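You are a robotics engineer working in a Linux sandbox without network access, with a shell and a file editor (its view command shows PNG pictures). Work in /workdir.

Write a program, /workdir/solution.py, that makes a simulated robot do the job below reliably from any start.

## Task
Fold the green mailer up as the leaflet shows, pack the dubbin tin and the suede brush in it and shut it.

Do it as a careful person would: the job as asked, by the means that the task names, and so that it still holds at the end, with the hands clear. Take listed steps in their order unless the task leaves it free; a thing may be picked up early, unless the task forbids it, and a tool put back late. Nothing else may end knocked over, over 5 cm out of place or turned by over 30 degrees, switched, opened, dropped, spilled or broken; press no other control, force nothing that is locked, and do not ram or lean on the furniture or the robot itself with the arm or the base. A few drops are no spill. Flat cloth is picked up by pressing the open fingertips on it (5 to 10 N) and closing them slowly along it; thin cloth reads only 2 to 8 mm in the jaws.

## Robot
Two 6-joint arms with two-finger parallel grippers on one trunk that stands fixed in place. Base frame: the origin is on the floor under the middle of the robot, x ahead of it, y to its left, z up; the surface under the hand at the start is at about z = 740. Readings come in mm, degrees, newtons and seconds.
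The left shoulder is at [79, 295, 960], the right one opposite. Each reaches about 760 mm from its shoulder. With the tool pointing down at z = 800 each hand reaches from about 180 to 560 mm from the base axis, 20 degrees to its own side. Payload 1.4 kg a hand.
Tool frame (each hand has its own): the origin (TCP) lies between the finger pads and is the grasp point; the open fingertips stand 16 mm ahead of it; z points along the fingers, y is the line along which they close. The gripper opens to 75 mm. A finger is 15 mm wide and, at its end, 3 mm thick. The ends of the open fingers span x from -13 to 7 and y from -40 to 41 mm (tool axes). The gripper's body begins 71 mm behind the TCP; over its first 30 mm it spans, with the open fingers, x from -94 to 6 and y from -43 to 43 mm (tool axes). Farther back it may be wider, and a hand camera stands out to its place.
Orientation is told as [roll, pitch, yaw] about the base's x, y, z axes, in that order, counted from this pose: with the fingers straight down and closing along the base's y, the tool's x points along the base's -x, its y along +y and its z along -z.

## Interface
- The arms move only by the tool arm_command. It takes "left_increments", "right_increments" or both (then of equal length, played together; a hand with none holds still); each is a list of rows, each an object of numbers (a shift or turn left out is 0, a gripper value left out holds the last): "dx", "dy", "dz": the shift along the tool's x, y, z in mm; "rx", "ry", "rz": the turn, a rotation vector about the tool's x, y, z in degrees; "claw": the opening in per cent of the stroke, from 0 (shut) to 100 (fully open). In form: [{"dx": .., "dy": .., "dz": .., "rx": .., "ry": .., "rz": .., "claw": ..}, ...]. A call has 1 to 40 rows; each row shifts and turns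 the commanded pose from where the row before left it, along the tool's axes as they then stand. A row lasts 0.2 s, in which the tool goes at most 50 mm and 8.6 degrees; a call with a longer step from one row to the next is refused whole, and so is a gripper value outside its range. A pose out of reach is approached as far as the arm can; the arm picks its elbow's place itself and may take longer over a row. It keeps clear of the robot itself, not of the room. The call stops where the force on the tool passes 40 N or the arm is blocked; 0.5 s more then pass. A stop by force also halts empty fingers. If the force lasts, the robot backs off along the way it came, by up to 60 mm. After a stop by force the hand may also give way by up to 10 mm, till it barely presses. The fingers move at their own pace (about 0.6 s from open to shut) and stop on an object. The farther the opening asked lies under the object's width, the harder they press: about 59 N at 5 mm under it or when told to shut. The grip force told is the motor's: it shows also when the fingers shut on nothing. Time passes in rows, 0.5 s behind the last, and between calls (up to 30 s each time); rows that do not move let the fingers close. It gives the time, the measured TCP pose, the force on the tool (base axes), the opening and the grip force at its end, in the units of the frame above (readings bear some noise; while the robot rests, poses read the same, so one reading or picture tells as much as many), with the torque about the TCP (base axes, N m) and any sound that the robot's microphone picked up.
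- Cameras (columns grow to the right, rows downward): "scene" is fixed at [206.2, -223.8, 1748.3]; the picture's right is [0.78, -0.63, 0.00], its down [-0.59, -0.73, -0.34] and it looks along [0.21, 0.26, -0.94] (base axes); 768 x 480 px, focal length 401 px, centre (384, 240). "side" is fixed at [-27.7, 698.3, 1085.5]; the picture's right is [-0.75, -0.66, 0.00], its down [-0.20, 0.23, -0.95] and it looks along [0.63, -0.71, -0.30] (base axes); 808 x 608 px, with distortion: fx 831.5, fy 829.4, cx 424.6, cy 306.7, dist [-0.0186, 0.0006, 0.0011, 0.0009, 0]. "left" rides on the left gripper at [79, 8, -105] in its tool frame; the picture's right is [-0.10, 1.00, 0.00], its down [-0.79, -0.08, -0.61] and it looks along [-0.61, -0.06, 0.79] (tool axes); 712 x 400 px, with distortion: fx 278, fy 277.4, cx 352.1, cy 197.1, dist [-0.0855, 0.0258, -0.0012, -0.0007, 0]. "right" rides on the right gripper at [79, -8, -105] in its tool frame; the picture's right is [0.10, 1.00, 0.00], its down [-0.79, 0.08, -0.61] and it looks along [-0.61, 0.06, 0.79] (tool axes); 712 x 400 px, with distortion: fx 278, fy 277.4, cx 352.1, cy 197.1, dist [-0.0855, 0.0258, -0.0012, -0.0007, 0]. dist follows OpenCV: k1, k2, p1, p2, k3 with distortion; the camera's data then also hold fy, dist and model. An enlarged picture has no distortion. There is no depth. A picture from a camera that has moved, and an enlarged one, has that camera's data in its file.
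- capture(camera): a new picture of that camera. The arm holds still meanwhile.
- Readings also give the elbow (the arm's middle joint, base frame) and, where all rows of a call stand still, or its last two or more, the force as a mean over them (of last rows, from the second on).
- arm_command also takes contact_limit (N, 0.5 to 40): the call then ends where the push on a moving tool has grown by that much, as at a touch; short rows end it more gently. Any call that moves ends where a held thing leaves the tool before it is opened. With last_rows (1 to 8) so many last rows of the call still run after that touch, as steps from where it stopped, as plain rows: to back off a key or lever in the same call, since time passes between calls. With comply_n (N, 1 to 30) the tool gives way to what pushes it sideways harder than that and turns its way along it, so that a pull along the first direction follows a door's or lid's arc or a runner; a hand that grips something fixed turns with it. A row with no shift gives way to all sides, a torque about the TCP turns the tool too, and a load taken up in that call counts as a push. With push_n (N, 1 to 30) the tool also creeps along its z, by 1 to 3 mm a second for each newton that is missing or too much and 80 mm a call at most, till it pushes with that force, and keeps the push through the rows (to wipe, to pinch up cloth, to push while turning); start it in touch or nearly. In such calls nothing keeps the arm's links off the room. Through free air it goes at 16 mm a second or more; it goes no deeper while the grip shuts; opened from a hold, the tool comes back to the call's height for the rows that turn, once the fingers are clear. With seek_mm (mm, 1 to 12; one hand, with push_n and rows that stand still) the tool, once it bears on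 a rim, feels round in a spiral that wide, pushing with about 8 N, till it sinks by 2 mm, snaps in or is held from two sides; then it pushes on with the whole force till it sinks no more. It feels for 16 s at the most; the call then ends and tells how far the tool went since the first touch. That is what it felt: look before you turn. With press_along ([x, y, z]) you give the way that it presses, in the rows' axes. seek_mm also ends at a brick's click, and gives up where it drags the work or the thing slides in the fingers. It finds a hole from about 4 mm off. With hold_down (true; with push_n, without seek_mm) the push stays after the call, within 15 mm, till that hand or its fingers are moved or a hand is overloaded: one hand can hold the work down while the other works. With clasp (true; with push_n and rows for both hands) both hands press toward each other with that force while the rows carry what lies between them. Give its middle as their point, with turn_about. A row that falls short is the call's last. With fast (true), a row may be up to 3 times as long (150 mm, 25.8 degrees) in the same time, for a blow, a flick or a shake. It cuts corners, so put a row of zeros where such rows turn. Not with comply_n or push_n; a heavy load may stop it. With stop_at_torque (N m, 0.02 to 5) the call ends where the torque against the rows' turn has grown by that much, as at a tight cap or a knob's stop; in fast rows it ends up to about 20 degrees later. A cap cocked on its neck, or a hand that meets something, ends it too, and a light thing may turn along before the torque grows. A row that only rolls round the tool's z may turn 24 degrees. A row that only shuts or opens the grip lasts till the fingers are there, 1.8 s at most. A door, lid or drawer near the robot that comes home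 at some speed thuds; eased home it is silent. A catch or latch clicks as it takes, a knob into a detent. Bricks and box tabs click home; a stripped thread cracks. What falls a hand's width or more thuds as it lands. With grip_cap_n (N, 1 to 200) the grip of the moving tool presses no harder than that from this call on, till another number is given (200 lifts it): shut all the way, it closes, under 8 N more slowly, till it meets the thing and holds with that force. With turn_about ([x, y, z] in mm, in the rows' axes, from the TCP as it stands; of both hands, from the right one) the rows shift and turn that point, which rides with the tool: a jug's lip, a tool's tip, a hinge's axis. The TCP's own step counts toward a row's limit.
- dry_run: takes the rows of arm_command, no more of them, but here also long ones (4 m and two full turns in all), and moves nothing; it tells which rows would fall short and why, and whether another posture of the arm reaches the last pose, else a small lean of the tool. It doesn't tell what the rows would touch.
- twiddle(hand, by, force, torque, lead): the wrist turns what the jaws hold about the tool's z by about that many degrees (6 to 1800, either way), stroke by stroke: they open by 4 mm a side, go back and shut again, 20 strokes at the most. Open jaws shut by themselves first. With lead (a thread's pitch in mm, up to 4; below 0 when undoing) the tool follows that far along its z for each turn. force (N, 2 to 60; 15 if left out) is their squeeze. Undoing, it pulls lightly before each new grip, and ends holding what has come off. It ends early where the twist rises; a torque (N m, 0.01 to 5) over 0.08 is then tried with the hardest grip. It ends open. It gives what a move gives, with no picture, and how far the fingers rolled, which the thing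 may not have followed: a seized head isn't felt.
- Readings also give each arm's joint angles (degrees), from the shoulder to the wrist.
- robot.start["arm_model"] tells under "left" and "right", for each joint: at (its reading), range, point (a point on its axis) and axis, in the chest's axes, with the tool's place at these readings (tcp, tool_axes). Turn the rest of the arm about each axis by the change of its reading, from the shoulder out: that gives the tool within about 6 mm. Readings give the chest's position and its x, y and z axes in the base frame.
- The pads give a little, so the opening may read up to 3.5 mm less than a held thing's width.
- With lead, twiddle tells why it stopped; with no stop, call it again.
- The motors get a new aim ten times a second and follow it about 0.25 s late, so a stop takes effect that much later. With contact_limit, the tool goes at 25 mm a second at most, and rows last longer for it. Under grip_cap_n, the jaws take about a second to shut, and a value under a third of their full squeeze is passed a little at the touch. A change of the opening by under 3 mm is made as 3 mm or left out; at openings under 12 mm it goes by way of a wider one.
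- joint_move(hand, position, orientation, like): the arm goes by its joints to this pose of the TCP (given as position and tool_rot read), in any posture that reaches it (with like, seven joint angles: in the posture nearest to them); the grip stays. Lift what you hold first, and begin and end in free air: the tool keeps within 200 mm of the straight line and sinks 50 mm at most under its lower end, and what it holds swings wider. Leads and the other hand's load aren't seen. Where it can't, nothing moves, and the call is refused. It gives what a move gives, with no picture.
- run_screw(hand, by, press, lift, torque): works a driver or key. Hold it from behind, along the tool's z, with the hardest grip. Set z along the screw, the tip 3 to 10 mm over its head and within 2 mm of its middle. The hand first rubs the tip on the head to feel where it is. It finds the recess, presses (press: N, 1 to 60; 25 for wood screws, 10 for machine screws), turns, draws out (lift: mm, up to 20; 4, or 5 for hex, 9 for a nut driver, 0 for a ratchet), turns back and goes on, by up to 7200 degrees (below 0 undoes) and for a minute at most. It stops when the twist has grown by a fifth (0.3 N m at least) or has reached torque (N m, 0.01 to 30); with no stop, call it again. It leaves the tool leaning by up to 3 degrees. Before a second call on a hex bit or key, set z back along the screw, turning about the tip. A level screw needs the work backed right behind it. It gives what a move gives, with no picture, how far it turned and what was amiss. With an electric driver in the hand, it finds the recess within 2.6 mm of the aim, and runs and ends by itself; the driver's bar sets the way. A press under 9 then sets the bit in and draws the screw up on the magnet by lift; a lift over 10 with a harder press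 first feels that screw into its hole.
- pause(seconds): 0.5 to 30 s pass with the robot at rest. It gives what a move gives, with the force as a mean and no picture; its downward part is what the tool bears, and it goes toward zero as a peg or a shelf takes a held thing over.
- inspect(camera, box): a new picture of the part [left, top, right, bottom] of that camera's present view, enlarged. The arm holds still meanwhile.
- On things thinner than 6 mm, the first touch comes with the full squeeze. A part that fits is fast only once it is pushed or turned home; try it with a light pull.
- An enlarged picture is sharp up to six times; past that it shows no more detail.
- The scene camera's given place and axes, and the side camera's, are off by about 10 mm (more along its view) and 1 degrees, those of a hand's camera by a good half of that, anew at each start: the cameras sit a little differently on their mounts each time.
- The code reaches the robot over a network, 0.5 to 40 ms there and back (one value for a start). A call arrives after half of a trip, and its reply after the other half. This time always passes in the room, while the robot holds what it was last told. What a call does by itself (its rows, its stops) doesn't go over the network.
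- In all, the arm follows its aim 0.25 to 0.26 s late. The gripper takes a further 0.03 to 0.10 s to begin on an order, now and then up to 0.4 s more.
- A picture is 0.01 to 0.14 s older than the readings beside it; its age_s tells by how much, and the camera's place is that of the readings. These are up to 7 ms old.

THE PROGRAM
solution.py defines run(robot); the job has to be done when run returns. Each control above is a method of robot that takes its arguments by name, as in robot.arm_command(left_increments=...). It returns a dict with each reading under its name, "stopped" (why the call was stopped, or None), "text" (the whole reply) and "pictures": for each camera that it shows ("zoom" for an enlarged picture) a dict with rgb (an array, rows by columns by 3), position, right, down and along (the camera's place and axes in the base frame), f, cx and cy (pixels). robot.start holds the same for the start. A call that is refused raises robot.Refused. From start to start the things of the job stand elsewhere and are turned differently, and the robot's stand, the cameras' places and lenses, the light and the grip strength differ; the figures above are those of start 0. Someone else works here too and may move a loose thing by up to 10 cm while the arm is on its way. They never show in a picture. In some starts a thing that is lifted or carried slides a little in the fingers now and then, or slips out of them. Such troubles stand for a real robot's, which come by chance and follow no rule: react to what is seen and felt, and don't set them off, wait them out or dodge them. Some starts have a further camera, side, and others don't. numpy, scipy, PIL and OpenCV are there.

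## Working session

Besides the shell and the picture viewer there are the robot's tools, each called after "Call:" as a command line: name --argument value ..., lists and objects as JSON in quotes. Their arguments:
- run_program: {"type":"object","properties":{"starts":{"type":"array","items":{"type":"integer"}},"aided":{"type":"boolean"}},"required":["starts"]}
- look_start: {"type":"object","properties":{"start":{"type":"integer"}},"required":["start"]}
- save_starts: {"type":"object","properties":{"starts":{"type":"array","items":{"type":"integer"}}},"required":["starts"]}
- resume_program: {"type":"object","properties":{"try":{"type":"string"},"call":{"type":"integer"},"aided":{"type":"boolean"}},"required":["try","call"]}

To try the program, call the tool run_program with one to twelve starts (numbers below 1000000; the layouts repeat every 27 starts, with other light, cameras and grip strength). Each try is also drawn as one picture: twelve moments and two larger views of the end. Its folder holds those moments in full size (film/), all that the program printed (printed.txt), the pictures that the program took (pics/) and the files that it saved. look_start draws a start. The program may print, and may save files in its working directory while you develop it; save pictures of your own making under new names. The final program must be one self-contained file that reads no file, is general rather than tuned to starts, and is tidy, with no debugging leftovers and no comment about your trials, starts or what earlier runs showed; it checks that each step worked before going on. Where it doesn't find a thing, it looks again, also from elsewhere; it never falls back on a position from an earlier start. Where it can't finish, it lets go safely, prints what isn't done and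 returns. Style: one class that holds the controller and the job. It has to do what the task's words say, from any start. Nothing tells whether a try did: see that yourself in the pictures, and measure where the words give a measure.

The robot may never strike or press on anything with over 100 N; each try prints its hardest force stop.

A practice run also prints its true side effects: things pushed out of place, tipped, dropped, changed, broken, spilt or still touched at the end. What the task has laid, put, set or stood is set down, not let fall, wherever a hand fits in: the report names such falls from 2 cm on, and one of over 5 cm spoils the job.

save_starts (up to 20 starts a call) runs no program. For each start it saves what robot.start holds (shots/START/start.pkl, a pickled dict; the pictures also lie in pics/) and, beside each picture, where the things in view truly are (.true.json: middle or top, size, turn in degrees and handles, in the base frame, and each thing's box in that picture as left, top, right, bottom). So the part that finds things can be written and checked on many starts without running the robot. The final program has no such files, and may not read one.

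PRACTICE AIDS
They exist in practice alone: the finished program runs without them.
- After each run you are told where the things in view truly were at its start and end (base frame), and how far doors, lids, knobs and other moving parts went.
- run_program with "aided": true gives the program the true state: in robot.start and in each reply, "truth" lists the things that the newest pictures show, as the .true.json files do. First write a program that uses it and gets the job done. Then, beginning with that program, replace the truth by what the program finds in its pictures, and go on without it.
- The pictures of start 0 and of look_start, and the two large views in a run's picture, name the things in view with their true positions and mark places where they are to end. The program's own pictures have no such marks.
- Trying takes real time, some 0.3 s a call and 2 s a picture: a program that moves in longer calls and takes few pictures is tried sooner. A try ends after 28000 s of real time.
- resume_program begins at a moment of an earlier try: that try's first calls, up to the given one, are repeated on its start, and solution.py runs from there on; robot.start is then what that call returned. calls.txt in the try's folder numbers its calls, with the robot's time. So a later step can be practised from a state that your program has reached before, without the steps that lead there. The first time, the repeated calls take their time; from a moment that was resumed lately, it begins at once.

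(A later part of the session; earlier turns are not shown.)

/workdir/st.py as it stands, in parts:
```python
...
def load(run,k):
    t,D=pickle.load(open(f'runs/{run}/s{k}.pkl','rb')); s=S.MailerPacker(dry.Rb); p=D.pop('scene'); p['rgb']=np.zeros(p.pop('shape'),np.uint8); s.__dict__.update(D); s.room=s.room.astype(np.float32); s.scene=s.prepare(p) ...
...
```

```bash
cd /workdir && cat src/e_survey.py
```

```text
    # ------------------------------------------------------------ keeping track

    def angle(self, name, side=None):
        return self.state[CREASES[crease(name, side)]]

    def ajar(self):
        """How far the lid stands open."""
        return 180 - self.angle("back") - self.angle("lid")

    def disturb(self, *names, side=None):
        """Note that these creases are about to be bent."""
        self.unsure |= {crease(name, side) for name in names} - self.locked
        self.bent |= self.unsure

    def expect(self, angles, side=None):
        """Note where these creases should have come to rest, for the next survey to start from."""
        for name, angle in angles.items():
            self.state[CREASES[crease(name, side)]] = angle

    def lock(self, angles, side=None):
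        """Note that the tabs now hold these creases at these angles."""
        self.expect(angles, side)
        self.locked |= {crease(name, side) for name in angles}
        self.bent, self.last_bent = self.bent - self.locked, self.last_bent - self.locked
        slots = [CREASES[name] for name in self.locked]
        self.spread[slots] = self.spread[:, slots] = 0
        self.doubt(slots, 0.3)

    def in_room(self, points, pose=None):
        pose = self.state if pose is None else pose
        return np.asarray(points, float) @ spin(pose[2]).T + (*pose[:2], BENCH)

    def in_mailer(self, pose):
        return spin(-self.state[2]) @ (pose - self.state[POSE])

    def clear_hands(self):
        for side in sorted(self.busy, key=lambda side: -self.reading(side)[0][2]):
            self.retire(side)

    def survey(self):
        """Find the mailer's place and folds in the scene camera."""
        self.clear_hands()
        self.last_bent = set(self.unsure or self.last_bent)
        self.doubt(POSE, (10, 10, 5))
        self.doubt([CREASES[name] for name in self.bent], 2)
        for margin, search in ((60, (30, 20)), (130, (130, 60)), (300, (300, 180))):
            view = self.enlarge(self.in_room(self.place_samples(self.state)[0]), margin)
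            for thorough in (False, True):
                self.doubt([CREASES[name] for name in self.unsure], 10)
                fit = self.fit_mailer(view, self.unsure, search, thorough) or 0
                self.unsure = self.misfits(view) if fit > GOOD_FIT else set(self.bent)
                if not self.unsure:
                    break
            if fit > GOOD_FIT:
                self.unsure = set()
                return
            self.doubt(POSE, (margin, margin, 30))
        raise LookupError("the mailer cannot be made out")

    def glance(self, side):
        """Set this hand against the mailer from where it now is, and check that the mailer is as it was."""
        view, state, spread = self.capture(side), self.state.copy(), self.spread
        for play, unsure, enough in ((1, (), GOOD_FIT), (2, self.unsure | self.last_bent, 0.78), (3, (), 0.45)):
            self.spread = spread.copy()
            self.doubt(POSE, (1.5, 1.5, 0.7))
            self.doubt([CREASES[name] for name in unsure], 8)
            self.doubt_hand(side, *view["carrier"], 0.25 * play, 0.7 * play)
            fit = self.fit_mailer(view, unsure, thorough=True, enough=enough)
            if fit is None or fit > enough:
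                break
        self.use_frame(self.state, self.mirror)
        refolded = any(abs(self.angle(name) - state[CREASES[name]]) > 20 for name in unsure)
        if (refolded or fit is not None and fit <= enough) and self.tries[self.goal] < 3:
            raise RuntimeError("the mailer is not as it was")
        return view

    def review_lid(self):
        """Find the box again, and see from close by how far its lid stands open; from above, that hardly shows."""
        self.clear_hands()
        self.doubt(POSE, (10, 10, 5))
        self.fit_mailer(self.enlarge(self.in_room(self.place_samples(self.state)[0]), 130), (), (110, 24), enough=0.4)
        self.use_frame(self.state)
        self.fly(1, [(0, -120, 180), (0, -90, 135)], tuck_hand(20), 0)
        view, self.last_bent = self.capture(1), {"lid", "tuck"}
        self.doubt(POSE, (2, 2, 1))
        self.doubt([CREASES[name] for name in self.last_bent], 10)
        self.doubt_hand(1, *view["carrier"], 0.25, 0.7)
        self.fit_mailer(view, self.last_bent, thorough=True, enough=0.45)
        self.clear_hands()

    def spot(self, name):
        """Find the tin or the brush: where it last was, else anywhere, else from other places of the arms."""
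        if name in self.things:
            last = self.things[name]
            view = self.enlarge(np.array([(*last[:2], BENCH)]), 150)
            contrast, pose = self.find_thing(view, name, last, 90)
            if contrast > SIGHTED:
                self.things[name] = pose
                return
        for place in (None, (240, 480), (420, 170), (430, 430)):
            views = [self.scene] if place is None and name not in self.things else []
            if place:
                for side in HANDS:
                    self.place_arm(side, np.array([place[0], -side * place[1], 215.0]))
                    self.busy.add(side)
                    views.append(self.capture(side))
            contrast, pose = max((self.find_thing(view, name, (500, 0), 400) for view in (*views, self.capture())),
                                 key=lambda match: match[0])
            if contrast > SIGHTED:
                self.things[name] = pose
                return
        raise LookupError(f"the {name} cannot be found")

    def check_packed(self, name):
        """Look where a thing has come to lie; in the box, it is done with."""
        self.spot(name)
        if (abs(self.in_mailer(self.things[name])[:2]) < (82, 52)).all():
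            del self.things[name]

    def get_bearings(self):
        """Find the blank, tie all three cameras to it, and map the bench."""
        self.scene = self.prepare(self.robot.start["pictures"]["scene"])
        views = [self.scene]
        for side in HANDS:
            self.jaws(side, 75)
            self.place_arm(side, np.array([310.0, -400.0 * side, 215.0]))
        views.append(self.capture())
        if not any((self.fit_mailer(view, search=(300, 180)) or 0) > GOOD_FIT for view in views[::-1]):
            raise LookupError("the mailer cannot be found")
        self.survey()
        for side in HANDS:
            for back in (50, 110, 0):
                centre = self.in_room(BLANK_CENTRE)
                place = (np.clip(centre[0] - back, 290, 430), -side * np.clip(70 - side * centre[1], 10, 250), 150)
                self.use_frame((0, 0, 0))
                self.fly(side, place, lean(0, 0, 180))
                view = self.capture(side)
                if self.calibrate_mount(side, view) and (self.fit_mailer(view) or 0) > GOOD_FIT:
                    break
                self.survey()
            self.retire(side)
            views += [view, self.capture(side)]
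        self.survey()
        for name in THINGS:
            self.spot(name)
        self.map_bench(views)

    def map_bench(self, views):
        """The bench's edges, the room on it, and the places where the mailer is worked on."""
        for view in views:
            self.note_bench(view)
        bare = cv2.morphologyEx(self.bare.astype(np.uint8), cv2.MORPH_OPEN, np.ones((5, 5), np.uint8))
        xs, ys = self.cells[..., 0], self.cells[..., 1]
        movable = np.zeros_like(bare)
        solids = [self.in_room(np.c_[outline, outline[:, 0] * 0]) for *_, outline in PANELS.values()]
        solids += [self.in_room(np.c_[THINGS[name][0], THINGS[name][0][:, 0] * 0], pose)
                   for name, pose in self.things.items()]
        for solid in solids:
            cv2.fillConvexPoly(movable, np.round((solid[:, :2] - ROOM[0]) / CELL).astype(np.int32)[:, ::-1], 1)
        top, step = (bare | movable).astype(float), np.repeat([1, -1], 8)
        self.edge = xs[np.convolve(top[:90, abs(ys[0]) < 280].mean(1), step, "same").argmax(), 0]
        near = (xs[:, 0] > self.edge) & (xs[:, 0] < self.edge + 260)
        self.end = ys[0, np.where(ys[0] > 200, np.convolve(top[near].mean(0), step, "same"), 0).argmin()]
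        free = bare | cv2.dilate(movable, np.ones((11, 11), np.uint8)) | (xs < self.edge + 16) | (ys > self.end - 16)
        free = cv2.morphologyEx(free, cv2.MORPH_CLOSE, np.ones((9, 9), np.uint8))
        self.room = cv2.distanceTransform(free, cv2.DIST_L2, 5) * CELL
        blocked = free == 0
        back = xs[blocked & (abs(ys) < 150)].min(initial=900)
        x = min(max(420, self.edge + 100), max(back - BLANK_RADIUS - 20, self.edge + 100))
        right = ys[blocked & (abs(xs - x) < 110) & (ys < -100)].max(initial=-600)
        self.hub = np.array([x, np.clip((self.end + right) / 2, -50, 50)])
        self.desk = np.array([445.0, self.hub[1]])
        x = max(x, min(410, back - 200))
        places = {1: (x, max(0, right + 405), 180), -1: (x, min(0, self.end - 280), 0)}
        self.lead = min(HANDS, key=lambda side: abs(wrap(places[side][2] - self.state[2]))
                        + 20 * side + 999 * (abs(places[side][1]) > 115))
        self.berth = np.array(places[self.lead])

    def clearance(self, points):
        """How far these points lie from what must stay where it is."""
        return self.pick(self.room, ((points[..., :2] - ROOM[0]) / CELL)[..., ::-1].reshape(-1, 1, 2)).reshape(
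            points.shape[:-1])

    def from_brink(self, points):
        return np.minimum(points[..., 0] - self.edge, self.end - points[..., 1])

    def twist(self, side, points, rotations):
        """How far the hand's camera is turned from facing the shoulder."""
        home, camera = self.shoulder(side)[:2] - points[..., :2], rotations[..., 0]
        return abs(wrap(np.degrees(np.arctan2(home[..., 1], home[..., 0]) - np.arctan2(camera[..., 1], camera[..., 0]))))

    def can_work(self, side, points, rotations, stretch=0):
        """Whether the hand can be at these points of the bench without meeting the shoulder or the trunk."""
        tips = np.concatenate([points[..., :2], points[..., :1] * 0 + BENCH + 10], -1)
        clear = (tips + rotations @ (100, 0, -150))[..., 0] > self.chest[0] + 170
        clear &= (self.posture(side, tips, rotations)[0] > REACH[0] + 23) & (self.twist(side, tips, rotations) < 95)
        return clear & (self.overreach(side, tips, rotations) < stretch)
```

```bash
cd /workdir && python3 -c "
import pickle,re
d=pickle.load(open('runs/090_start5/dry.pkl','rb'))
for r in d:
    t=r[4]
    m=re.search(r'row ([0-9, ]+) \(row \d+: ([^;]*); short by ([0-9.]+) mm and ([0-9.]+)',t)
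    print(r[0],r[1],r[2],'CAN' if r[3] else '-', (m.group(1),m.group(2)[:28],m.group(3),m.group(4)) if m else t[:30], end=' | ' )
    print()
" | awk '{print}' | cut -c1-90 | grep CAN
```

```text
260 -170 120 CAN ('2, 3', 'the arm would meet the robot', '12.0', '0.0') | 
260 -170 280 CAN every row is in reach | 
260 -240 120 CAN ('2, 3', 'the arm would meet the robot', '6.0', '0.0') | 
260 -240 260 CAN every row is in reach | 
260 -240 280 CAN every row is in reach | 
260 -310 100 CAN every row is in reach | 
260 -310 260 CAN every row is in reach | 
260 -380 80 CAN every row is in reach | 
260 -380 240 CAN every row is in reach | 
260 -450 60 CAN every row is in reach | 
260 -450 80 CAN every row is in reach | 
300 -170 120 CAN every row is in reach | 
300 -170 260 CAN every row is in reach | 
300 -170 280 CAN every row is in reach | 
300 -240 100 CAN ('2', 'joint 6 at its end (1 is at ', '35.0', '1.0') | 
300 -240 120 CAN every row is in reach | 
300 -240 260 CAN every row is in reach | 
300 -240 280 CAN every row is in reach | 
300 -310 100 CAN every row is in reach | 
300 -310 120 CAN every row is in reach | 
300 -310 240 CAN every row is in reach | 
300 -310 260 CAN every row is in reach | 
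300 -380 80 CAN every row is in reach | 
300 -380 100 CAN every row is in reach | 
300 -380 240 CAN every row is in reach | 
300 -450 60 CAN every row is in reach | 
300 -450 80 CAN every row is in reach | 
300 -450 100 CAN every row is in reach | 
300 -450 240 CAN every row is in reach | 
340 -170 120 CAN every row is in reach | 
340 -170 140 CAN every row is in reach | 
340 -170 160 CAN every row is in reach | 
340 -170 240 CAN every row is in reach | 
340 -170 260 CAN every row is in reach | 
340 -170 280 CAN every row is in reach | 
340 -240 100 CAN every row is in reach | 
340 -240 120 CAN every row is in reach | 
340 -240 140 CAN every row is in reach | 
340 -240 240 CAN every row is in reach | 
340 -240 260 CAN every row is in reach | 
340 -240 280 CAN every row is in reach | 
340 -310 100 CAN every row is in reach | 
340 -310 120 CAN every row is in reach | 
340 -310 140 CAN every row is in reach | 
340 -310 220 CAN every row is in reach | 
340 -310 240 CAN every row is in reach | 
340 -310 260 CAN every row is in reach | 
340 -380 80 CAN every row is in reach | 
340 -380 100 CAN every row is in reach | 
340 -380 120 CAN every row is in reach | 
340 -380 200 CAN every row is in reach | 
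340 -380 220 CAN every row is in reach | 
340 -380 240 CAN every row is in reach | 
340 -450 60 CAN every row is in reach | 
340 -450 80 CAN every row is in reach | 
340 -450 100 CAN every row is in reach | 
340 -450 120 CAN every row is in reach | 
340 -450 140 CAN every row is in reach | 
340 -450 160 CAN every row is in reach | 
340 -450 200 CAN every row is in reach | 
340 -450 220 CAN every row is in reach | 
340 -450 240 CAN every row is in reach | 
380 -170 120 CAN every row is in reach | 
380 -170 140 CAN every row is in reach | 
380 -170 160 CAN every row is in reach | 
380 -170 180 CAN every row is in reach | 
380 -170 200 CAN every row is in reach | 
380 -170 220 CAN every row is in reach | 
380 -170 240 CAN every row is in reach | 
380 -170 260 CAN every row is in reach | 
380 -170 280 CAN every row is in reach | 
380 -240 100 CAN every row is in reach | 
380 -240 120 CAN every row is in reach | 
380 -240 140 CAN every row is in reach | 
380 -240 160 CAN every row is in reach | 
380 -240 180 CAN every row is in reach | 
380 -240 200 CAN every row is in reach | 
380 -240 220 CAN every row is in reach | 
380 -240 240 CAN every row is in reach | 
380 -240 260 CAN every row is in reach | 
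380 -240 280 CAN every row is in reach | 
380 -310 100 CAN every row is in reach | 
380 -310 120 CAN every row is in reach | 
380 -310 140 CAN every row is in reach | 
380 -310 160 CAN every row is in reach | 
380 -310 180 CAN every row is in reach | 
380 -310 200 CAN every row is in reach | 
380 -310 220 CAN every row is in reach | 
380 -310 240 CAN every row is in reach | 
380 -310 260 CAN every row is in reach | 
380 -380 80 CAN every row is in reach | 
380 -380 100 CAN every row is in reach | 
380 -380 120 CAN every row is in reach | 
380 -380 140 CAN every row is in reach | 
380 -380 160 CAN every row is in reach | 
380 -380 180 CAN every row is in reach | 
380 -380 200 CAN every row is in reach | 
380 -380 220 CAN every row is in reach | 
380 -380 240 CAN every row is in reach | 
380 -380 260 CAN every row is in reach | 
380 -450 60 CAN every row is in reach | 
380 -450 80 CAN every row is in reach | 
380 -450 100 CAN every row is in reach | 
380 -450 120 CAN every row is in reach | 
380 -450 140 CAN every row is in reach | 
380 -450 160 CAN every row is in reach | 
380 -450 180 CAN every row is in reach | 
380 -450 200 CAN every row is in reach | 
380 -450 220 CAN every row is in reach | 
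380 -450 240 CAN every row is in reach | 
```

```bash
cd /workdir && cat src/a_head.py src/b_arms.py
```

```text
"""Fold the green mailer, pack the dubbin tin and the suede brush in it and shut it.

Lengths are in mm and angles in degrees.  The mailer's own frame has its origin on the
bench under the middle of the base panel, y toward the lid and z up.  A side is +1 for
the right and -1 for the left, both of the mailer and of the robot.
"""
from collections import Counter
from contextlib import suppress
from itertools import product

import cv2
import numpy as np
from scipy.spatial.transform import Rotation

BENCH = 740.0
CARD = 3.0
HANDS = {1: "right", -1: "left"}
UP = np.array([0.0, 0.0, 1.0])
TIP = np.array([0.0, 0.0, 16.0])
DOWN = np.diag([-1.0, 1.0, -1.0])


def unit(v):
    return np.asarray(v, float) / np.linalg.norm(v)


def turn(vector):
    return Rotation.from_rotvec(vector, degrees=True).as_matrix()


def spin(angle):
    return turn(UP * angle)


def rotvec(matrix):
    return Rotation.from_matrix(matrix).as_rotvec(degrees=True)


def wrap(angle, period=360):
    return (angle + period / 2) % period - period / 2


def heading(angle):
    return np.array([np.cos(np.radians(angle)), np.sin(np.radians(angle)), 0.0])


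def lean(toward, tilt, camera):
    """A hand whose wrist leans by tilt toward one heading, its camera at another."""
    return turn(heading(toward + 90) * tilt) @ spin(camera - 180) @ DOWN


def wall_hand(outward, back=27):
    """A hand astride a side wall, leaning back toward the robot and out from the box."""
    return turn([0, outward, 0]) @ lean(-90, back, -90)


def bench_hand(point, camera):
    """A hand at this point of the bench, leaning toward its camera the more the farther out it is."""
    return lean(camera, np.clip((point[0] - 280) / 7, 0, 36), camera)


def tuck_hand(tilt, camera=180, skew=20):
    """A hand astride the tuck flap, leaning toward the box's front and toward its own camera."""
    return lean(-90, tilt, camera) @ turn([0, -skew, 0])


def upright(angle):
    """The direction that rises by this angle from the mailer's y."""
    return np.array([0.0, np.cos(np.radians(angle)), np.sin(np.radians(angle))])


def tuck_edge(front, back, lid, tuck, width=42.4):
    """A point on the tuck flap while the front wall lies on the bench and the rest is lifted."""
    links = zip((107, 49.1, 103.5, width), np.cumsum([front, back, lid, tuck]))
    return (0, -53.5, CARD / 2) + sum(length * upright(angle) for length, angle in links)


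def on_tuck(ajar, tuck=0, along=0, off=0):
    """A point along the tuck flap and off its outer face, while the lid stands ajar by this angle."""
    way = 180 - ajar + tuck
    return (0, 53.5, 50.6) + 103.5 * upright(180 - ajar) + along * upright(way) + off * upright(way - 90)


def oblong(x0, x1, y0, y1):
    return [(x0, y0), (x1, y0), (x1, y1), (x0, y1)]


def die_line():
    """The blank's panels: parent, a point of the crease, the crease's axis, outline."""
    ear = np.array([(84.8, 56.5), (129.6, 56.5), (133.4, 60.5), (133.4, 83.4), (108.7, 97.7), (84.8, 99)])
    wing = [(76.8, 105.3), (89, 108.5), (106, 127), (116.6, 148.3), (116.6, 185.1), (76.8, 199.5)]
    tuck = np.array([(72.3, 206.1), (72.3, 228), (70.7, 235), (66.2, 242), (59, 247), (51, 248.5)])
    panels = {
        "base": (None, (0, 0), (0, 0), oblong(-88.2, 88.2, -53.5, 53.5)),
        "front": ("base", (0, -53.5), (-1, 0), oblong(-84.8, 84.8, -101, -53.5)),
        "back": ("base", (0, 53.5), (1, 0), oblong(-84.8, 84.8, 53.5, 102.6)),
        "lid": ("back", (0, 102.6), (1, 0), oblong(-76.8, 76.8, 102.6, 206.1)),
        "tuck": ("lid", (0, 206.1), (1, 0), np.vstack([tuck, tuck[::-1] * (-1, 1)])),
    }
    for side, word in HANDS.items():
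        for name, parent, x, outline in (
                ("front ear", "front", 84.8, ear[::-1] * (1, -1)),
                ("back ear", "back", 84.8, ear),
                ("outer", "base", 88.2, oblong(88.2, 137.3, -53.5, 53.5)),
                ("top", f"{word} outer", 137.3, oblong(137.3, 144, -50.2, 50.2)),
                ("inner", f"{word} top", 144, [(144, -49.7), (189.8, -47), (189.8, 47), (144, 49.7)]),
                ("wing", "lid", 76.8, wing)):
            panels[f"{word} {name}"] = (parent, (side * x, 0), (0, -side), np.array(outline)[::side] * (side, 1))
    return {name: (*rest, np.array(outline, float)) for name, (*rest, outline) in panels.items()}


def crease(name, side):
    """The full name of a crease, which has a side unless there is only one of its kind."""
    return name if name in PANELS else f"{HANDS[side]} {name}"


PANELS = die_line()
OUTLINE = np.vstack([np.c_[outline, outline[:, 0] * 0] for *_, outline in PANELS.values()])

# The estimated state: the mailer's x, y and yaw, the angle of each crease, the errors of the
# arms' joint readings, and the errors (a turn and a shift) of the scene's (0) and the hands' cameras.
POSE = slice(0, 3)
CREASES = {name: 3 + index for index, name in enumerate(list(PANELS)[1:])}
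JOINTS = {1: slice(19, 25), -1: slice(25, 31)}
CAMERAS = {0: slice(31, 37), 1: slice(37, 43), -1: slice(43, 49)}
FIRST_DOUBT = np.r_[999, 999, 360, [0.3] * 16, [0] * 12, [0.8] * 3, [9] * 3, [0.5, 0.5, 0.5, 1.2, 1.2, 3] * 2]

# Outline seen from above, and the heights between which the thing shows its colour.
THINGS = {
    "tin": (np.array([27 * heading(angle)[:2] for angle in range(0, 360, 15)]), (0, 20)),
    "brush": (np.array(oblong(-47.5, 47.5, -17, 17)), (10, 24)),
}
TIPPED_BRUSH = (np.array(oblong(-47.5, 47.5, -7, 7)), (0, 34))
STOWAGE = {"tin": (-27, 24), "brush": (32, 14)}
WIDTHS = {"tin": (49, 57), "brush": (20, 37)}
CELL = 4.0
ROOM = (np.array([100.0, -600.0]), np.array([900.0, 600.0]))
GOOD_FIT, SIGHTED = 0.6, 0.9
LONG_ARMED = ("front", "back", "lid")
CHAINS = (("back", "lid"), ("lid", "tuck"), ("right outer", "right inner"), ("left outer", "left inner"))

# A finger's cross-sections (z from the tip, span in x, thickness), and the peaks of the open fingers.
FINGER = ((2, (-9, 7), 3), (-24, (-31, 8), 7), (-50, (-56, 8), 17))
FINGERTIPS = np.array([(5.0, -40.0, 0.0), (5.0, 40.0, 0.0)])
# The arm's links from the shoulder out, and from the last joints' crossing to the fingertips (tool axes).
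SHOULDER, UPPER_ARM, FOREARM, WRIST, KNUCKLE = 20.0, 264.0, 252.0, 74.0, np.array([45.0, 0.0, 181.0])
REACH, WRIST_RANGE = (142.0, 504.0), (-69.0, 97.0)
JOINT_STIFFNESS = np.array([250e3, 300e3, 300e3, 18e3, 25e3, 8e3])

# The angles between which each kind of crease can come to rest.
SPANS = {"front": (-3, 108), "back": (-3, 108), "lid": (-60, 96), "tuck": (-18, 126), "ear": (-96, 120),
         "outer": (-6, 108), "top": (-6, 96), "inner": (-50, 114), "wing": (-18, 126)}

# For sliding the flat blank: its centre of friction and the friction's mean radius, and
# spots on its right half where a fingertip can turn it, each with the way to push.
BLANK_CENTRE, BLANK_GYRATION, BLANK_RADIUS = np.array([0.0, 52.0, 0.0]), 125.0, 215.0
PUSHES = (((168, -48.3, 0), (0, 1, 0)), ((168, 48.3, 0), (0, -1, 0)), ((72.3, 220, 0), (-1, 0, 0)))
GRIP_TILT = 41
TRIES = 5


class MailerPacker:
    """The controller of the two arms, and the job."""

    def __init__(self, robot):
        self.robot, self.reply = robot, robot.start
        self.arms, self.chest = robot.start["arm_model"], np.array(robot.start["chest position"], float)
        self.command = {side: self.reading(side) for side in HANDS}
        self.point = dict.fromkeys(HANDS, np.zeros(3))
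        self.mount = dict.fromkeys(HANDS, np.zeros(3))
        self.busy, self.holding, self.clicks = set(), {}, Counter()
        self.goal, self.brush_seated, self.gap = "find the mailer, the tin and the brush", False, np.inf
        self.state, self.spread = np.r_[450.0, 0 * FIRST_DOUBT[1:]], np.diag(FIRST_DOUBT ** 2)
        self.bent, self.last_bent, self.unsure, self.locked = set(), set(), set(), set()
        self.random = np.random.default_rng(0)
        self.cells = np.stack(np.meshgrid(*(np.arange(a, b, CELL) for a, b in zip(*ROOM)), indexing="ij"), -1)
        self.bare = np.zeros(self.cells.shape[:2], bool)
        self.wood, self.things, self.tries = {}, {}, Counter()
        for side in HANDS:
            self.doubt_hand(side, (320, -220 * side, BENCH + 20), DOWN, 2.5, 2.5)
        self.use_frame((0, 0, 0))
        self.build_model()

    # ------------------------------------------------------------ the arms

    def reading(self, side):
        hand = HANDS[side]
        rotation = Rotation.from_euler("xyz", self.reply[f"{hand}_tool_rot"], degrees=True).as_matrix() @ DOWN
        return np.array(self.reply[f"{hand}_position"], float), rotation

    def opening(self, side):
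        return self.reply[f"{HANDS[side]}_opening"]

    def shoulder(self, side):
        return self.chest + np.multiply(self.arms[HANDS[side]]["point"][0], (1, 1, 0))

    def posture(self, side, tips, rotations):
        """The span from shoulder to wrist, and the slopes of forearm and wrist, for these poses of the fingertips."""
        fingers = rotations[..., 2]
        knuckle = tips - rotations @ KNUCKLE - self.shoulder(side)
        radius = np.linalg.norm(knuckle[..., :2], axis=-1)
        pitch = np.arctan2(fingers[..., 2], (fingers[..., :2] * knuckle[..., :2]).sum(-1) / radius)
        out, up = radius - SHOULDER - WRIST * np.cos(pitch), knuckle[..., 2] - WRIST * np.sin(pitch)
        span = np.hypot(out, up)
        droop = np.arccos(np.clip((span ** 2 + FOREARM ** 2 - UPPER_ARM ** 2) / (2 * span * FOREARM), -1, 1))
        return span, np.degrees(np.arctan2(up, out) - droop), np.degrees(pitch)

    def joints(self, side, tip, rotation):
        """The axis of each joint and a point on it, for this pose of the fingertips."""
        _, forearm, pitch = self.posture(side, tip, rotation)
        shoulder, knuckle = self.shoulder(side), tip - rotation @ KNUCKLE
        out = unit((knuckle - shoulder) * (1, 1, 0))
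        across, plane = np.cross(UP, out), np.array([out, UP, 0 * UP])
        wrist = knuckle - WRIST * heading(pitch) @ plane
        elbow = wrist - FOREARM * heading(forearm) @ plane
        return (np.array([UP, across, across, across, heading(pitch + 90) @ plane, rotation[:, 2]]),
                np.array([shoulder, shoulder + SHOULDER * out, elbow, wrist, knuckle, knuckle]))

    def turn_joints(self, side, tip, rotation, angles):
        """The pose of the fingertips once the joints are turned by these angles."""
        axes, pivots = self.joints(side, tip, rotation)
        for swing, pivot in zip(turn(axes * angles[:, None])[::-1], pivots[::-1]):
            tip, rotation = pivot + swing @ (tip - pivot), swing @ rotation
        return tip, rotation

    def overreach(self, side, tips, rotations):
        """How far these poses lie beyond the elbow's or the wrist's range."""
        span, forearm, pitch = self.posture(side, tips, rotations)
        bend = forearm - pitch
        return np.max([span - REACH[1], REACH[0] - span, 2 * (bend - WRIST_RANGE[1]), 2 * (WRIST_RANGE[0] - bend)], 0)

    def within_reach(self, side, point, rotation):
        """The hand's turn, leaned to or from the shoulder as far as it takes to reach the point."""
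        home = self.basis.T @ (self.shoulder(side) - self.origin) - point
        axis = unit(np.cross(UP, home))
        for angle in sorted(range(-30, 41), key=abs):
            position, facing = self.to_robot(side, point, turn(axis * angle) @ rotation)
            if self.overreach(side, position + facing @ TIP, facing) < 0:
                return turn(axis * angle) @ rotation
        return rotation

    def use_frame(self, pose, mirror=1):
        """Give all places in this frame from now on.  Steps are written for the right hand and mirrored."""
        self.origin, self.mirror = np.array([pose[0], pose[1], BENCH]), mirror
        self.basis = spin(pose[2]) * (mirror, 1, 1)

    def to_frame(self, side, position, rotation):
        """The working point and the turn of a hand in the frame, from a pose as the robot tells it."""
        tip, rotation = self.turn_joints(side, position + rotation @ TIP, rotation, self.state[JOINTS[side]])
        turned = self.basis.T @ rotation * (1, self.mirror, 1)
        return self.basis.T @ (tip - self.origin) + turned @ self.point[side], turned

    def to_robot(self, side, point, turned):
        tip = self.origin + self.basis @ (point - turned @ self.point[side])
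        rotation = self.basis @ turned * (1, self.mirror, 1)
        tip, rotation = self.turn_joints(side, tip, rotation, -self.state[JOINTS[side]])
        return tip - rotation @ TIP, rotation

    def tip(self, side):
        return self.to_frame(side, *self.reading(side))[0]

    def aim(self, side):
        return self.to_frame(side, *self.command[side])[0]

    def attitude(self, side):
        return self.to_frame(side, *self.command[side])[1]

    def use_finger(self, side, rotation, opening, toward):
        """Work with the end of the finger that lies in this direction."""
        self.point[side] = np.array([0, np.sign(rotation[:, 1] @ toward) * opening / 2, 0])

    def poses(self, side, points, rotations):
        """One or more points, each with its turn: its own, one for all, or the present one."""
        points = np.reshape(points, (-1, 3)).astype(float)
        return points, np.broadcast_to(self.attitude(side) if rotations is None else rotations, (len(points), 3, 3))

    def rows(self, side, points, rotations, step):
        rows = []
        for point, rotation in zip(points, rotations):
            start, turned = self.to_frame(side, *self.command[side])
            swing = rotvec(turned.T @ self.within_reach(side, point, rotation))
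            count = int(max(np.linalg.norm(point - start) / step, np.linalg.norm(swing) / 7)) + 1
            for share in np.arange(1, count + 1) / count:
                here, facing = self.command[side]
                there, next_facing = self.command[side] = self.to_robot(
                    side, start + (point - start) * share, turned @ turn(swing * share))
                change = np.r_[facing.T @ (there - here), rotvec(facing.T @ next_facing)]
                rows.append(dict(zip(("dx", "dy", "dz", "rx", "ry", "rz"), change.tolist())))
        return rows

    def send(self, side, rows, **options):
        """Play the rows.  Tells whether a touch, or card leaving the open fingers, ended them early."""
        self.busy.add(side)
        for first in range(0, len(rows), 40):
            self.reply = self.robot.arm_command(**{f"{HANDS[side]}_increments": rows[first:first + 40]}, **options)
            self.clicks[side] += str(self.reply.get("heard")).count("click")
            if self.reply["stopped"]:
                self.command = {each: self.reading(each) for each in HANDS}
                if "contact_limit" in options or ("held" in self.reply["stopped"] and side not in self.holding):
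                    return True
                raise RuntimeError(f"the {HANDS[side]} hand was stopped")
            if any(key.startswith(f"{HANDS[side]} hand out of reach") for key in self.reply):
                shortfall = np.linalg.norm(self.aim(side) - self.tip(side))
                self.command[side] = self.reading(side)
                if shortfall > 20:
                    raise RuntimeError(f"the {HANDS[side]} hand fell short")
        return False

    def move(self, side, points, rotations=None, opening=None, step=30, rest=0, **options):
        """Take the working point through these points.  Tells whether a touch ended the move."""
        points, rotations = self.poses(side, points, rotations)
        claw = {} if opening is None else {"claw": opening / 0.75}
        for _ in range(3):
            path = np.vstack([self.aim(side), points])
            rows = self.rows(side, points, rotations, step) + [{"dx": 0.0}] * rest
            stopped = self.send(side, [{**row, **claw} for row in rows], **options)
            if not stopped or "contact_limit" in options:
                return stopped
            gaps = np.linalg.norm(path - self.tip(side), axis=1)
            leg = np.argmin(gaps[:-1] + gaps[1:] - np.linalg.norm(np.diff(path, axis=0), axis=1))
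            points, rotations = points[leg:], rotations[leg:]
        raise RuntimeError(f"the {HANDS[side]} hand was stopped")

    def shift(self, side, offset, **options):
        return self.move(side, self.aim(side) + offset, **options)

    def fly(self, side, points, rotations=None, opening=None):
        """Move through free air, and see to it that the hand arrives."""
        self.move(side, points, rotations, opening, step=38, rest=2)
        goal, rotation = self.to_frame(side, *self.command[side])
        for attempt in range(3):
            point, turned = self.to_frame(side, *self.reading(side))
            if np.linalg.norm(point - goal) < 4 and np.linalg.norm(rotvec(turned.T @ rotation)) < 1.8:
                return
            if attempt:
                self.command[side] = self.reading(side)
            self.move(side, goal, rotation, rest=3)

    def steer(self, side, points, rotations=None, beside=None, tolerance=3, tries=2, give=22):
        """Follow the points under load, making up for the arm's give and for the other hand's."""
        points, rotations = self.poses(side, points, rotations)
        lead, anchor = self.aim(side) - self.tip(side), beside and self.tip(beside)

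        def carried(point):
            return point + (self.tip(beside) - anchor) * (1, 1, 0) if beside else point

        for point, rotation in zip(points, rotations):
            for _ in range(tries):
                self.move(side, carried(point) + lead, rotation, step=10)
                miss = carried(point) - self.tip(side)
                lead, stiff = lead + 0.7 * miss, rotation[:, 2]
                sideways = lead - stiff * (lead @ stiff)
                lead = sideways * min(1, give / np.linalg.norm(sideways)) + stiff * np.clip(lead @ stiff, -5, 5)
                if np.linalg.norm(miss) < tolerance:
                    break

    def jaws(self, side, opening):
        self.holding.pop(side, None)
        self.send(side, [{"claw": opening / 0.75}])

    def grip(self, side, force, thinnest=0, thickest=75):
        """Shut the fingers with this force, and check what they hold."""
        self.holding[side] = min(75, thickest + 12)
        self.send(side, [{"claw": 0.0}] * 7, grip_cap_n=force)
        if self.opening(side) > thickest:
            self.wait(1)
        self.check_grip(side, thinnest, thickest)

    def check_grip(self, side, thinnest, thickest):
        if not thinnest <= self.opening(side) + 0.5 <= thickest + 1:
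            raise RuntimeError(f"the {HANDS[side]} hand does not hold what it should")

    def wait(self, seconds):
        self.reply = self.robot.pause(seconds=seconds)

    def bear_down(self, side, force, **options):
        """Command the pose that makes the soft arm press down with this force and stay as it stands."""
        position, facing = self.reading(side)
        point, turned = self.to_frame(side, position, facing)
        axes, pivots = self.joints(side, position + facing @ TIP, facing)
        levers = np.cross(axes, position + facing @ TIP - pivots)
        gives = -force * levers[:, 2] / JOINT_STIFFNESS
        lead, bend = gives @ levers - 0.05 * force * UP, np.degrees(gives) @ axes
        self.move(side, point + lead @ self.basis * (1, 1, 0.8), turn(bend @ self.basis * self.mirror) @ turned,
                  step=4, **options)

    def downward(self, side):
        return (-self.command[side][1][2]).tolist()

    def touch(self, side, x, y, level=0, start=12):
        """Lower the working point onto the surface at about this height, and tell where it was met."""
        self.fly(side, [(x, y, level + start + 18), (x, y, level + start)])
        for limit in (4, 6, 9):
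            stopped = self.move(side, (x, y, level - 14), step=3, contact_limit=limit)
            if not stopped or self.tip(side)[2] < level + 6:
                break
        self.command[side] = self.reading(side)
        if not level - 9 < self.tip(side)[2] < level + 12:
            raise RuntimeError("the fingertip does not meet the surface where it should")
        return self.tip(side)[2]

    def pin(self, side, x, y, force):
        """Hold the card down at this spot until the hand is lifted."""
        self.touch(side, x, y, CARD)
        self.hold_down(side, force)

    def hold_down(self, side, force):
        self.bear_down(side, force, rest=2, push_n=force, hold_down=True, press_along=self.downward(side))

    def lift(self, side, offset):
        """Take the hand off what it presses on; pressing has moved its command by an untold amount."""
        point, rotation = self.to_frame(side, *self.reading(side))
        self.move(side, [point + UP * 12, point + UP * 12 + offset], rotation, step=20, rest=2)
        self.command[side] = self.reading(side)

    def retire(self, side):
        """Set down or let go of what the hand holds, draw it back, and take it out of the scene camera's view."""
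        self.point[side] = np.zeros(3)
        self.use_frame((0, 0, 0))
        if side in self.holding:
            self.wait(1)
            with suppress(RuntimeError):
                if self.opening(side) > WIDTHS["brush"][0]:
                    self.move(side, self.tip(side) * (1, 1, 0), step=4, contact_limit=5)
            self.jaws(side, self.holding[side])
        back = -self.attitude(side)[:, 2]
        near = np.linalg.norm(self.tip(side)[:2] - self.state[:2]) < 170
        rise = (205 if near else 130) - self.tip(side)[2]
        if rise > 10:
            way = unit(back + UP)
            with suppress(RuntimeError):
                self.move(side, [self.aim(side) + back * 30, self.aim(side) + back * 15 + way * max(rise, 30) / way[2]])
            self.command[side] = self.reading(side)
        home = np.array([310.0, -400.0 * side, 215.0])
        with suppress(RuntimeError):
            self.move(side, home, lean(0, 0, 180), step=38)
        self.place_arm(side, home)

    def place_arm(self, side, point):
        """Go by the joints to an upright pose, which also makes the command known exactly."""
        position, like = point + UP * (BENCH + TIP[2]), self.arms[HANDS[side]]["at"]
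        self.reply = self.robot.joint_move(hand=HANDS[side], position=position.tolist(), orientation=[0, 0, 0],
                                           like=[*like[:4], 70, 90, 0])
        self.command[side] = self.reading(side) if self.reply["stopped"] else (position, DOWN)
        self.busy.discard(side)
```

```bash
cd /workdir && cat src/f_place.py
```

```text
    # ------------------------------------------------------------ the tin and the brush

    def out_of_the_way(self, points):
        """How far these points lie outside the area that the mailer and the hands at work sweep."""
        def beside(start, end, radius):
            along = np.subtract(end, start)
            share = np.clip((points - start) @ along / (along @ along + 1), 0, 1)
            return np.linalg.norm(points - start - share[..., None] * along, axis=-1) - radius

        gaps = [beside(self.desk + (0, 120), self.desk - (0, 120), 125), beside(self.desk, self.desk, 200)]
        if self.angle("back") < 55:
            gaps.append(beside(self.berth[:2], self.berth[:2] - (0, 170 * self.lead), 125))
            gaps.append(beside(self.berth[:2], self.desk, 200))
        if self.angle("lid") < 4 > self.angle("back") and not self.at(self.berth, 30, 14):
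            gaps.append(beside(self.in_room(BLANK_CENTRE)[:2], self.hub, BLANK_RADIUS))
        return np.min(gaps, 0)

    def grip_ways(self, side, name, points, yaw, tilt):
        """Headings in which the hand might lean to take a thing at these points, and how awkward each is."""
        ways = np.arange(0, 360, 15) if name == "tin" or yaw is None else yaw + np.array([0, 180])
        rotations, points = np.array([lean(way, tilt, way) for way in ways]), points[..., None, :]
        box = self.state[:2] if self.angle("back") > 20 else self.desk
        fit = np.linalg.norm(points + (rotations @ (80, 0, -120))[:, :2] - box, axis=-1) > 160
        fit &= self.can_work(side, points, rotations, 0 if yaw is None else 40)
        strain = self.twist(side, points, rotations) + 45 * ~self.can_work(side, points, rotations)
        return ways, np.where(fit, strain, np.inf)

    def parking(self, name):
        """The best pose in which to leave a thing, and by how much that beats where it is."""
        pose, size = self.things[name], THINGS[name][0][:, 0].max()
        side = 1 if pose[1] < self.hub[1] else -1
        points = np.vstack([self.cells[::2, ::2].reshape(-1, 2), pose[:2]])
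        ways, strain = self.grip_ways(side, name, points - (25, 0), None, GRIP_TILT)
        strain = np.maximum(strain, self.grip_ways(side, name, points + (0, 20 * side), None, GRIP_TILT)[1])
        seen = self.project(self.scene, *self.camera(self.scene, self.state), np.c_[points, points[:, 0] * 0 + BENCH])
        seen = self.pick(np.ones_like(self.scene["green"]), seen[:, None] + [(-35, -35), (35, 35)]).min(1)
        worth = np.minimum(self.out_of_the_way(points) - size, 25) + 15 * seen
        here = worth[-1] - 40 * np.isinf(self.grip_ways(side, name, pose[:2], pose[2], GRIP_TILT)[1].min())
        fit = (self.clearance(points) > size + 22) & (self.from_brink(points) > size + 18) & (strain.min(1) < 70)
        fit &= -side * (points[:, 1] - self.hub[1]) > 100
        for other in self.things.values():
            fit &= (other is pose) | (np.linalg.norm(points - other[:2], axis=1) > 130)
        worth = np.where(fit, worth - np.linalg.norm(points - pose[:2], axis=1) / 50, -np.inf)
        best = worth.argmax()
        return np.r_[points[best], ways[strain[best].argmin()]], worth[best] - here

    def sight(self, side, name, floor):
        """Where this hand's camera sees a thing in the frame, which has its origin where the thing should be."""
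        contrast, seen = self.find_thing(self.capture(side), name, self.things[name], 40, floor)
        x, y, _ = self.basis.T @ (seen - self.things[name])
        if contrast > SIGHTED and abs(x) < 20 and abs(y) < 25:
            return x, y
        if self.tries[self.goal] < 3:
            raise RuntimeError(f"the {name} is not where it was")
        return 0, 0

    def take(self, side, name, tilts):
        """Pick a thing up; the frame is then the thing's, with the hand leaning toward its -y."""
        pose = self.things[name]
        for tilt in tilts:
            ways, strain = self.grip_ways(side, name, pose[:2], pose[2], tilt)
            if np.isfinite(strain.min()):
                break
        else:
            return False
        self.use_frame((*pose[:2], ways[strain.argmin()] + 90))
        self.fly(side, [(0, -25, 170), (0, -25, 75)], wall_hand(0, tilt), 75)
        x, y = self.sight(side, name, 0)
        floor = self.touch(side, x, y, start=40) - 3
        self.fly(side, (x, y, floor + 70))
        x, y = self.sight(side, name, floor)
        self.fly(side, [(x, y + 4, floor + 36), (x, y + 4, floor + 10)])
        self.grip(side, 25, *WIDTHS[name])
        self.shift(side, UP * 32, step=12)
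        return True

    def set_down(self, side, name, floor):
        """Lower what the hand holds until it stands."""
        self.check_grip(side, *WIDTHS[name])
        for limit in (4, 7):
            self.move(side, (*self.aim(side)[:2], floor - 4), step=3, contact_limit=limit)
            if self.tip(side)[2] < floor + 17:
                break

    def park(self, name):
        """Set a thing down where it is out of the way and easy to take again."""
        pose = self.parking(name)[0]
        side = 1 if self.things[name][1] < self.hub[1] else -1
        if not self.take(side, name, (GRIP_TILT, 30, 18, 5)):
            self.draw_near(side, name)
            return
        rotation, height = self.attitude(side), self.aim(side)[2]
        self.use_frame((*pose[:2], pose[2] + 90))
        self.move(side, (0, 4, height), rotation, step=22, rest=2)
        self.things[name] = pose
        self.move(side, (0, 4, 24), step=8)
        self.set_down(side, name, 0)
        self.jaws(side, 75)
        self.shift(side, UP * 70)

    def draw_near(self, side, name):
        """Hook the shut fingers behind a thing that is too far to grip, and pull it toward the shoulder."""
        pose = self.things[name]
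        home = self.shoulder(side)[:2] - pose[:2]
        way = np.degrees(np.arctan2(home[1], home[0]))
        self.use_frame((*pose[:2], way))
        skew, depth = (wrap(pose[2] + 90 - way, 180), 17) if name == "brush" else (0, 27)
        if abs(skew) > 62:
            skew, depth = wrap(skew + 90, 180), 47
        hook = UP * 9 - heading(skew) * depth - (26, 0, 0)
        rotation = self.within_reach(side, hook, lean(0, 25, 90 * side))
        self.fly(side, [hook + (120, 0, 140), hook + UP * 45], rotation, 0)
        pull = 130 * heading(skew * 0.6)
        self.move(side, [hook, hook + pull], rotation, step=7, rest=2)
        self.shift(side, UP * 70)
        self.things[name] = pose + self.basis @ pull * 0.8

    def pack(self, name):
        """Lower a thing into the box, the brush slantwise for the sake of room, and stow it."""
        side = 1 if self.things[name][1] < self.state[1] else -1
        if not self.take(side, name, (GRIP_TILT,)):
            self.park(name)
            return
        self.use_frame(self.state, side)
        x, slant = (18 * side, spin(56)) if name == "brush" else (STOWAGE[name][0] * side, spin(0))
        entry, start = (x, 0, 0) + slant @ (0, 4, 0), self.aim(side)
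        self.move(side, (max(start[0], 200), *start[1:]), step=22)
        self.move(side, [(200, -30, start[2]), (165, -30, 80)], wall_hand(0, GRIP_TILT), step=22, rest=2)
        self.glance(side)
        self.fly(side, [(x + 30, -15, 80), entry + UP * 76], slant @ wall_hand(0, GRIP_TILT))
        self.things[name] = self.in_room((x * side, 0, 0)) * (1, 1, 0)
        if self.move(side, entry + UP * 24, step=5, contact_limit=7) and self.tip(side)[2] > 34:
            self.move(side, entry + UP * 24, step=5, contact_limit=10)
        self.stow(side, name)
        self.move(side, (190, -30, 150))

    def stow(self, side, name):
        """Carry the thing in the hand low over the box's floor to the back wall, and leave it there."""
        x, y = STOWAGE[name]
        x *= self.mirror
        self.move(side, [(x, 4, 21), (x, y, 19)], wall_hand(0, GRIP_TILT), step=5, rest=2)
        self.set_down(side, name, CARD)
        self.jaws(side, self.opening(side) + 12)
        self.move(side, [self.aim(side) + (0, -10, 40), (x, -30, 110)])

    def seat_brush(self):
        """Stow the brush again.  It creeps while the box is slid, and the tuck flap needs the gap in front of it."""
        self.use_frame(self.state)
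        self.fly(1, [(25, -110, 160), (25, -25, 100)], wall_hand(0, GRIP_TILT), 50)
        contrast, seen = self.find_thing(self.glance(1), "brush", self.in_room((25, 0, 0)), 30, CARD)
        if contrast < SIGHTED:
            raise RuntimeError("the brush cannot be made out")
        x, y, slant = self.in_mailer(seen)
        slant = spin(wrap(slant + 90, 180))
        spot = (x, np.clip(y, -4, 4), 0) + slant @ (0, 4, 0)
        self.fly(1, [spot + UP * 70, spot + UP * 40], slant @ wall_hand(0, GRIP_TILT))
        self.move(1, spot + UP * 13, step=4, contact_limit=8)
        self.grip(1, 25, *WIDTHS["brush"])
        self.shift(1, UP * 8, step=4)
        self.stow(1, "brush")
        self.brush_seated = True

    # ------------------------------------------------------------ placing the mailer

    def at(self, pose, distance, angle):
        return np.linalg.norm(self.state[:2] - pose[:2]) < distance and abs(wrap(self.state[2] - pose[2])) < angle

    def has_room(self, pose, tips=()):
        """Whether the flat blank can lie in this pose, and a fingertip be at these points."""
        card = self.in_room(OUTLINE, pose)
        points = np.vstack([card, *tips])[:, :2]
        return (self.from_brink(self.in_room(BLANK_CENTRE, pose)) > 60 and self.clearance(card).min() > 12
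                and all(np.linalg.norm(points - thing[:2], axis=1).min() > 45 for thing in self.things.values())
                and all(self.from_brink(tip) > 18 and self.clearance(tip[None]) > 50 for tip in tips))

    def pushing_hand(self, side, path, ways):
        """A turn of the hand that can follow the path.  Pushing away from its camera, it would ride over an edge."""
        for camera in 180 + side * np.array([0, 20, -20, 40, -40, 60, -60, 80, -80, 100]):
            rotation = bench_hand(path.mean(0), camera)
            if (ways @ heading(camera) > 0.05).all() and self.can_work(side, path, rotation, 10).all():
                return rotation
        return None

    def plan_push(self, start, angle):
        """The best push that turns the blank from this pose toward this angle: its worth, and how to make it."""
        best = -np.inf, None
        for (spot, way), half, side in product(PUSHES, HANDS, HANDS):
            spot, way = np.multiply(spot, (half, 1, 1)), np.multiply(way, (half, 1, 1))
            arm = np.cross(spot - BLANK_CENTRE, way)[2]
            if arm * angle < 0:
                continue
            pivot = BLANK_CENTRE + np.cross(UP, way) * BLANK_GYRATION ** 2 / arm
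            path = self.in_room([spot - way * 20], start)
            for swing in np.sign(angle) * np.arange(0, min(abs(angle), 50) + 2, 4):
                pose = np.r_[self.in_room(pivot - spin(swing) @ pivot, start)[:2], start[2] + swing]
                path = np.vstack([path, self.in_room(spot, pose)])
                rotation = self.pushing_hand(side, path, np.array([spin(start[2]) @ way, spin(pose[2]) @ way]))
                if rotation is None or not self.has_room(pose, path[[0, -1]]):
                    break
                astray = np.linalg.norm(self.in_room(BLANK_CENTRE, pose)[:2] - self.hub)
                worth = abs(swing) - astray / 15 - abs(path[0, 1] + 200 * side) / 100
                if abs(swing) >= min(abs(angle) - 6, 16) and worth > best[0]:
                    best = worth, (side, rotation, path - UP * BENCH, pose)
        return best

    def slide(self, side, path, force, pose):
        """Take the fingertip along the path while it presses down, make up for its lag, and lift it."""
        options = {"step": 9, "rest": 2, "push_n": force}
        self.move(side, path, press_along=self.downward(side), **options)
        self.shift(side, (path[-1] - self.tip(side)) * (1, 1, 0), press_along=self.downward(side), **options)
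        self.state[POSE] = pose
        self.doubt(POSE, (20, 20, 10))
        self.lift(side, UP * 70)

    def turn_blank(self, side, rotation, path, pose):
        """Turn the flat blank by pushing its edge with a fingertip that slides on the bench."""
        self.use_frame((0, 0, 0))
        self.fly(side, [path[0] + UP * 170, path[0] + UP * 70], rotation, 0)
        self.glance(side)
        self.use_frame((0, 0, 0))
        self.slide(side, path[1:] + UP * self.touch(side, *path[0, :2]), 3, pose)

    def drag_blank(self, goal):
        """Slide the mailer to this place, with a fingertip pressed on its base; it slips by about a sixth."""
        start = self.in_room((0, 20, -BENCH))
        way = np.r_[goal[:2] - self.state[:2], 0]
        side = 1 if start[1] + way[1] / 2 < 0 else -1
        camera = 180 + side * np.clip(420 - min(start[0], start[0] + way[0]), 0, 70)
        self.use_frame((0, 0, 0))
        self.fly(side, [start + UP * 200, start + UP * 70], bench_hand(start + way / 2, camera), 0)
        self.glance(side)
        self.use_frame((0, 0, 0))
        end = start + UP * self.touch(side, *start[:2], CARD) + 1.17 * way + 5 * unit(way)
        self.shift(side, UP * 0, rest=3, push_n=8, press_along=self.downward(side))
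        self.slide(side, [end], 8, (*goal[:2], self.state[2]))

    def grip_lid(self, side):
        """Take the tuck flap and the top of the lid together, and hold the lid leaning a little forward."""
        def spot(along):
            turned, shift = self.panel_frames(self.state)["lid"]
            return turned @ (10, 206.1 + along, CARD / 2) + shift

        mirror = self.mirror
        self.use_frame(self.state, side)
        rotation = tuck_hand(np.clip(99 - self.ajar(), -15, 40), 0, 25)
        self.fly(side, [spot(66) + (60, -6, 15), spot(66) + (30, -6, 0)], rotation, 60)
        self.glance(side)
        self.disturb("lid", "tuck", "back")
        self.move(side, [spot(58) + (25, -4, 0), spot(10) + (4, -3, 0), spot(-16)], rotation, step=10)
        self.steer(side, on_tuck(82, 0, -16) + (10, 0, 0), tuck_hand(9, 0, 25), tries=3)
        self.grip(side, 50, 1.5, 7)
        self.use_frame(self.state, mirror)

    def drop_lid(self, side):
        self.jaws(side, 44)
        self.shift(side, (32 * side * self.mirror, -10, 72))

    def swing_box(self, goal):
        """Slide the standing box to this pose, holding it by its lid."""
        angle = wrap(goal[2] - self.state[2])
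        middle = wrap(self.state[2] + angle / 2 + 90)
        side = -np.sign(middle).astype(int) if abs(middle) > 12 else 1 if self.state[1] + goal[1] < 0 else -1
        self.use_frame(self.state)
        self.grip_lid(side)
        way, spot, rotation = self.basis.T @ ((*goal[:2], BENCH) - self.origin), self.tip(side), self.attitude(side)
        shares = np.linspace(0, 1, int(abs(angle) / 6 + np.linalg.norm(way) / 15) + 3)[1:]
        self.move(side, [way * share + spin(angle * share) @ spot + UP for share in shares],
                  [spin(angle * share) @ rotation for share in shares], rest=2)
        self.state[POSE] = *goal[:2], self.state[2] + angle
        self.use_frame(self.state)
        self.drop_lid(side)
```

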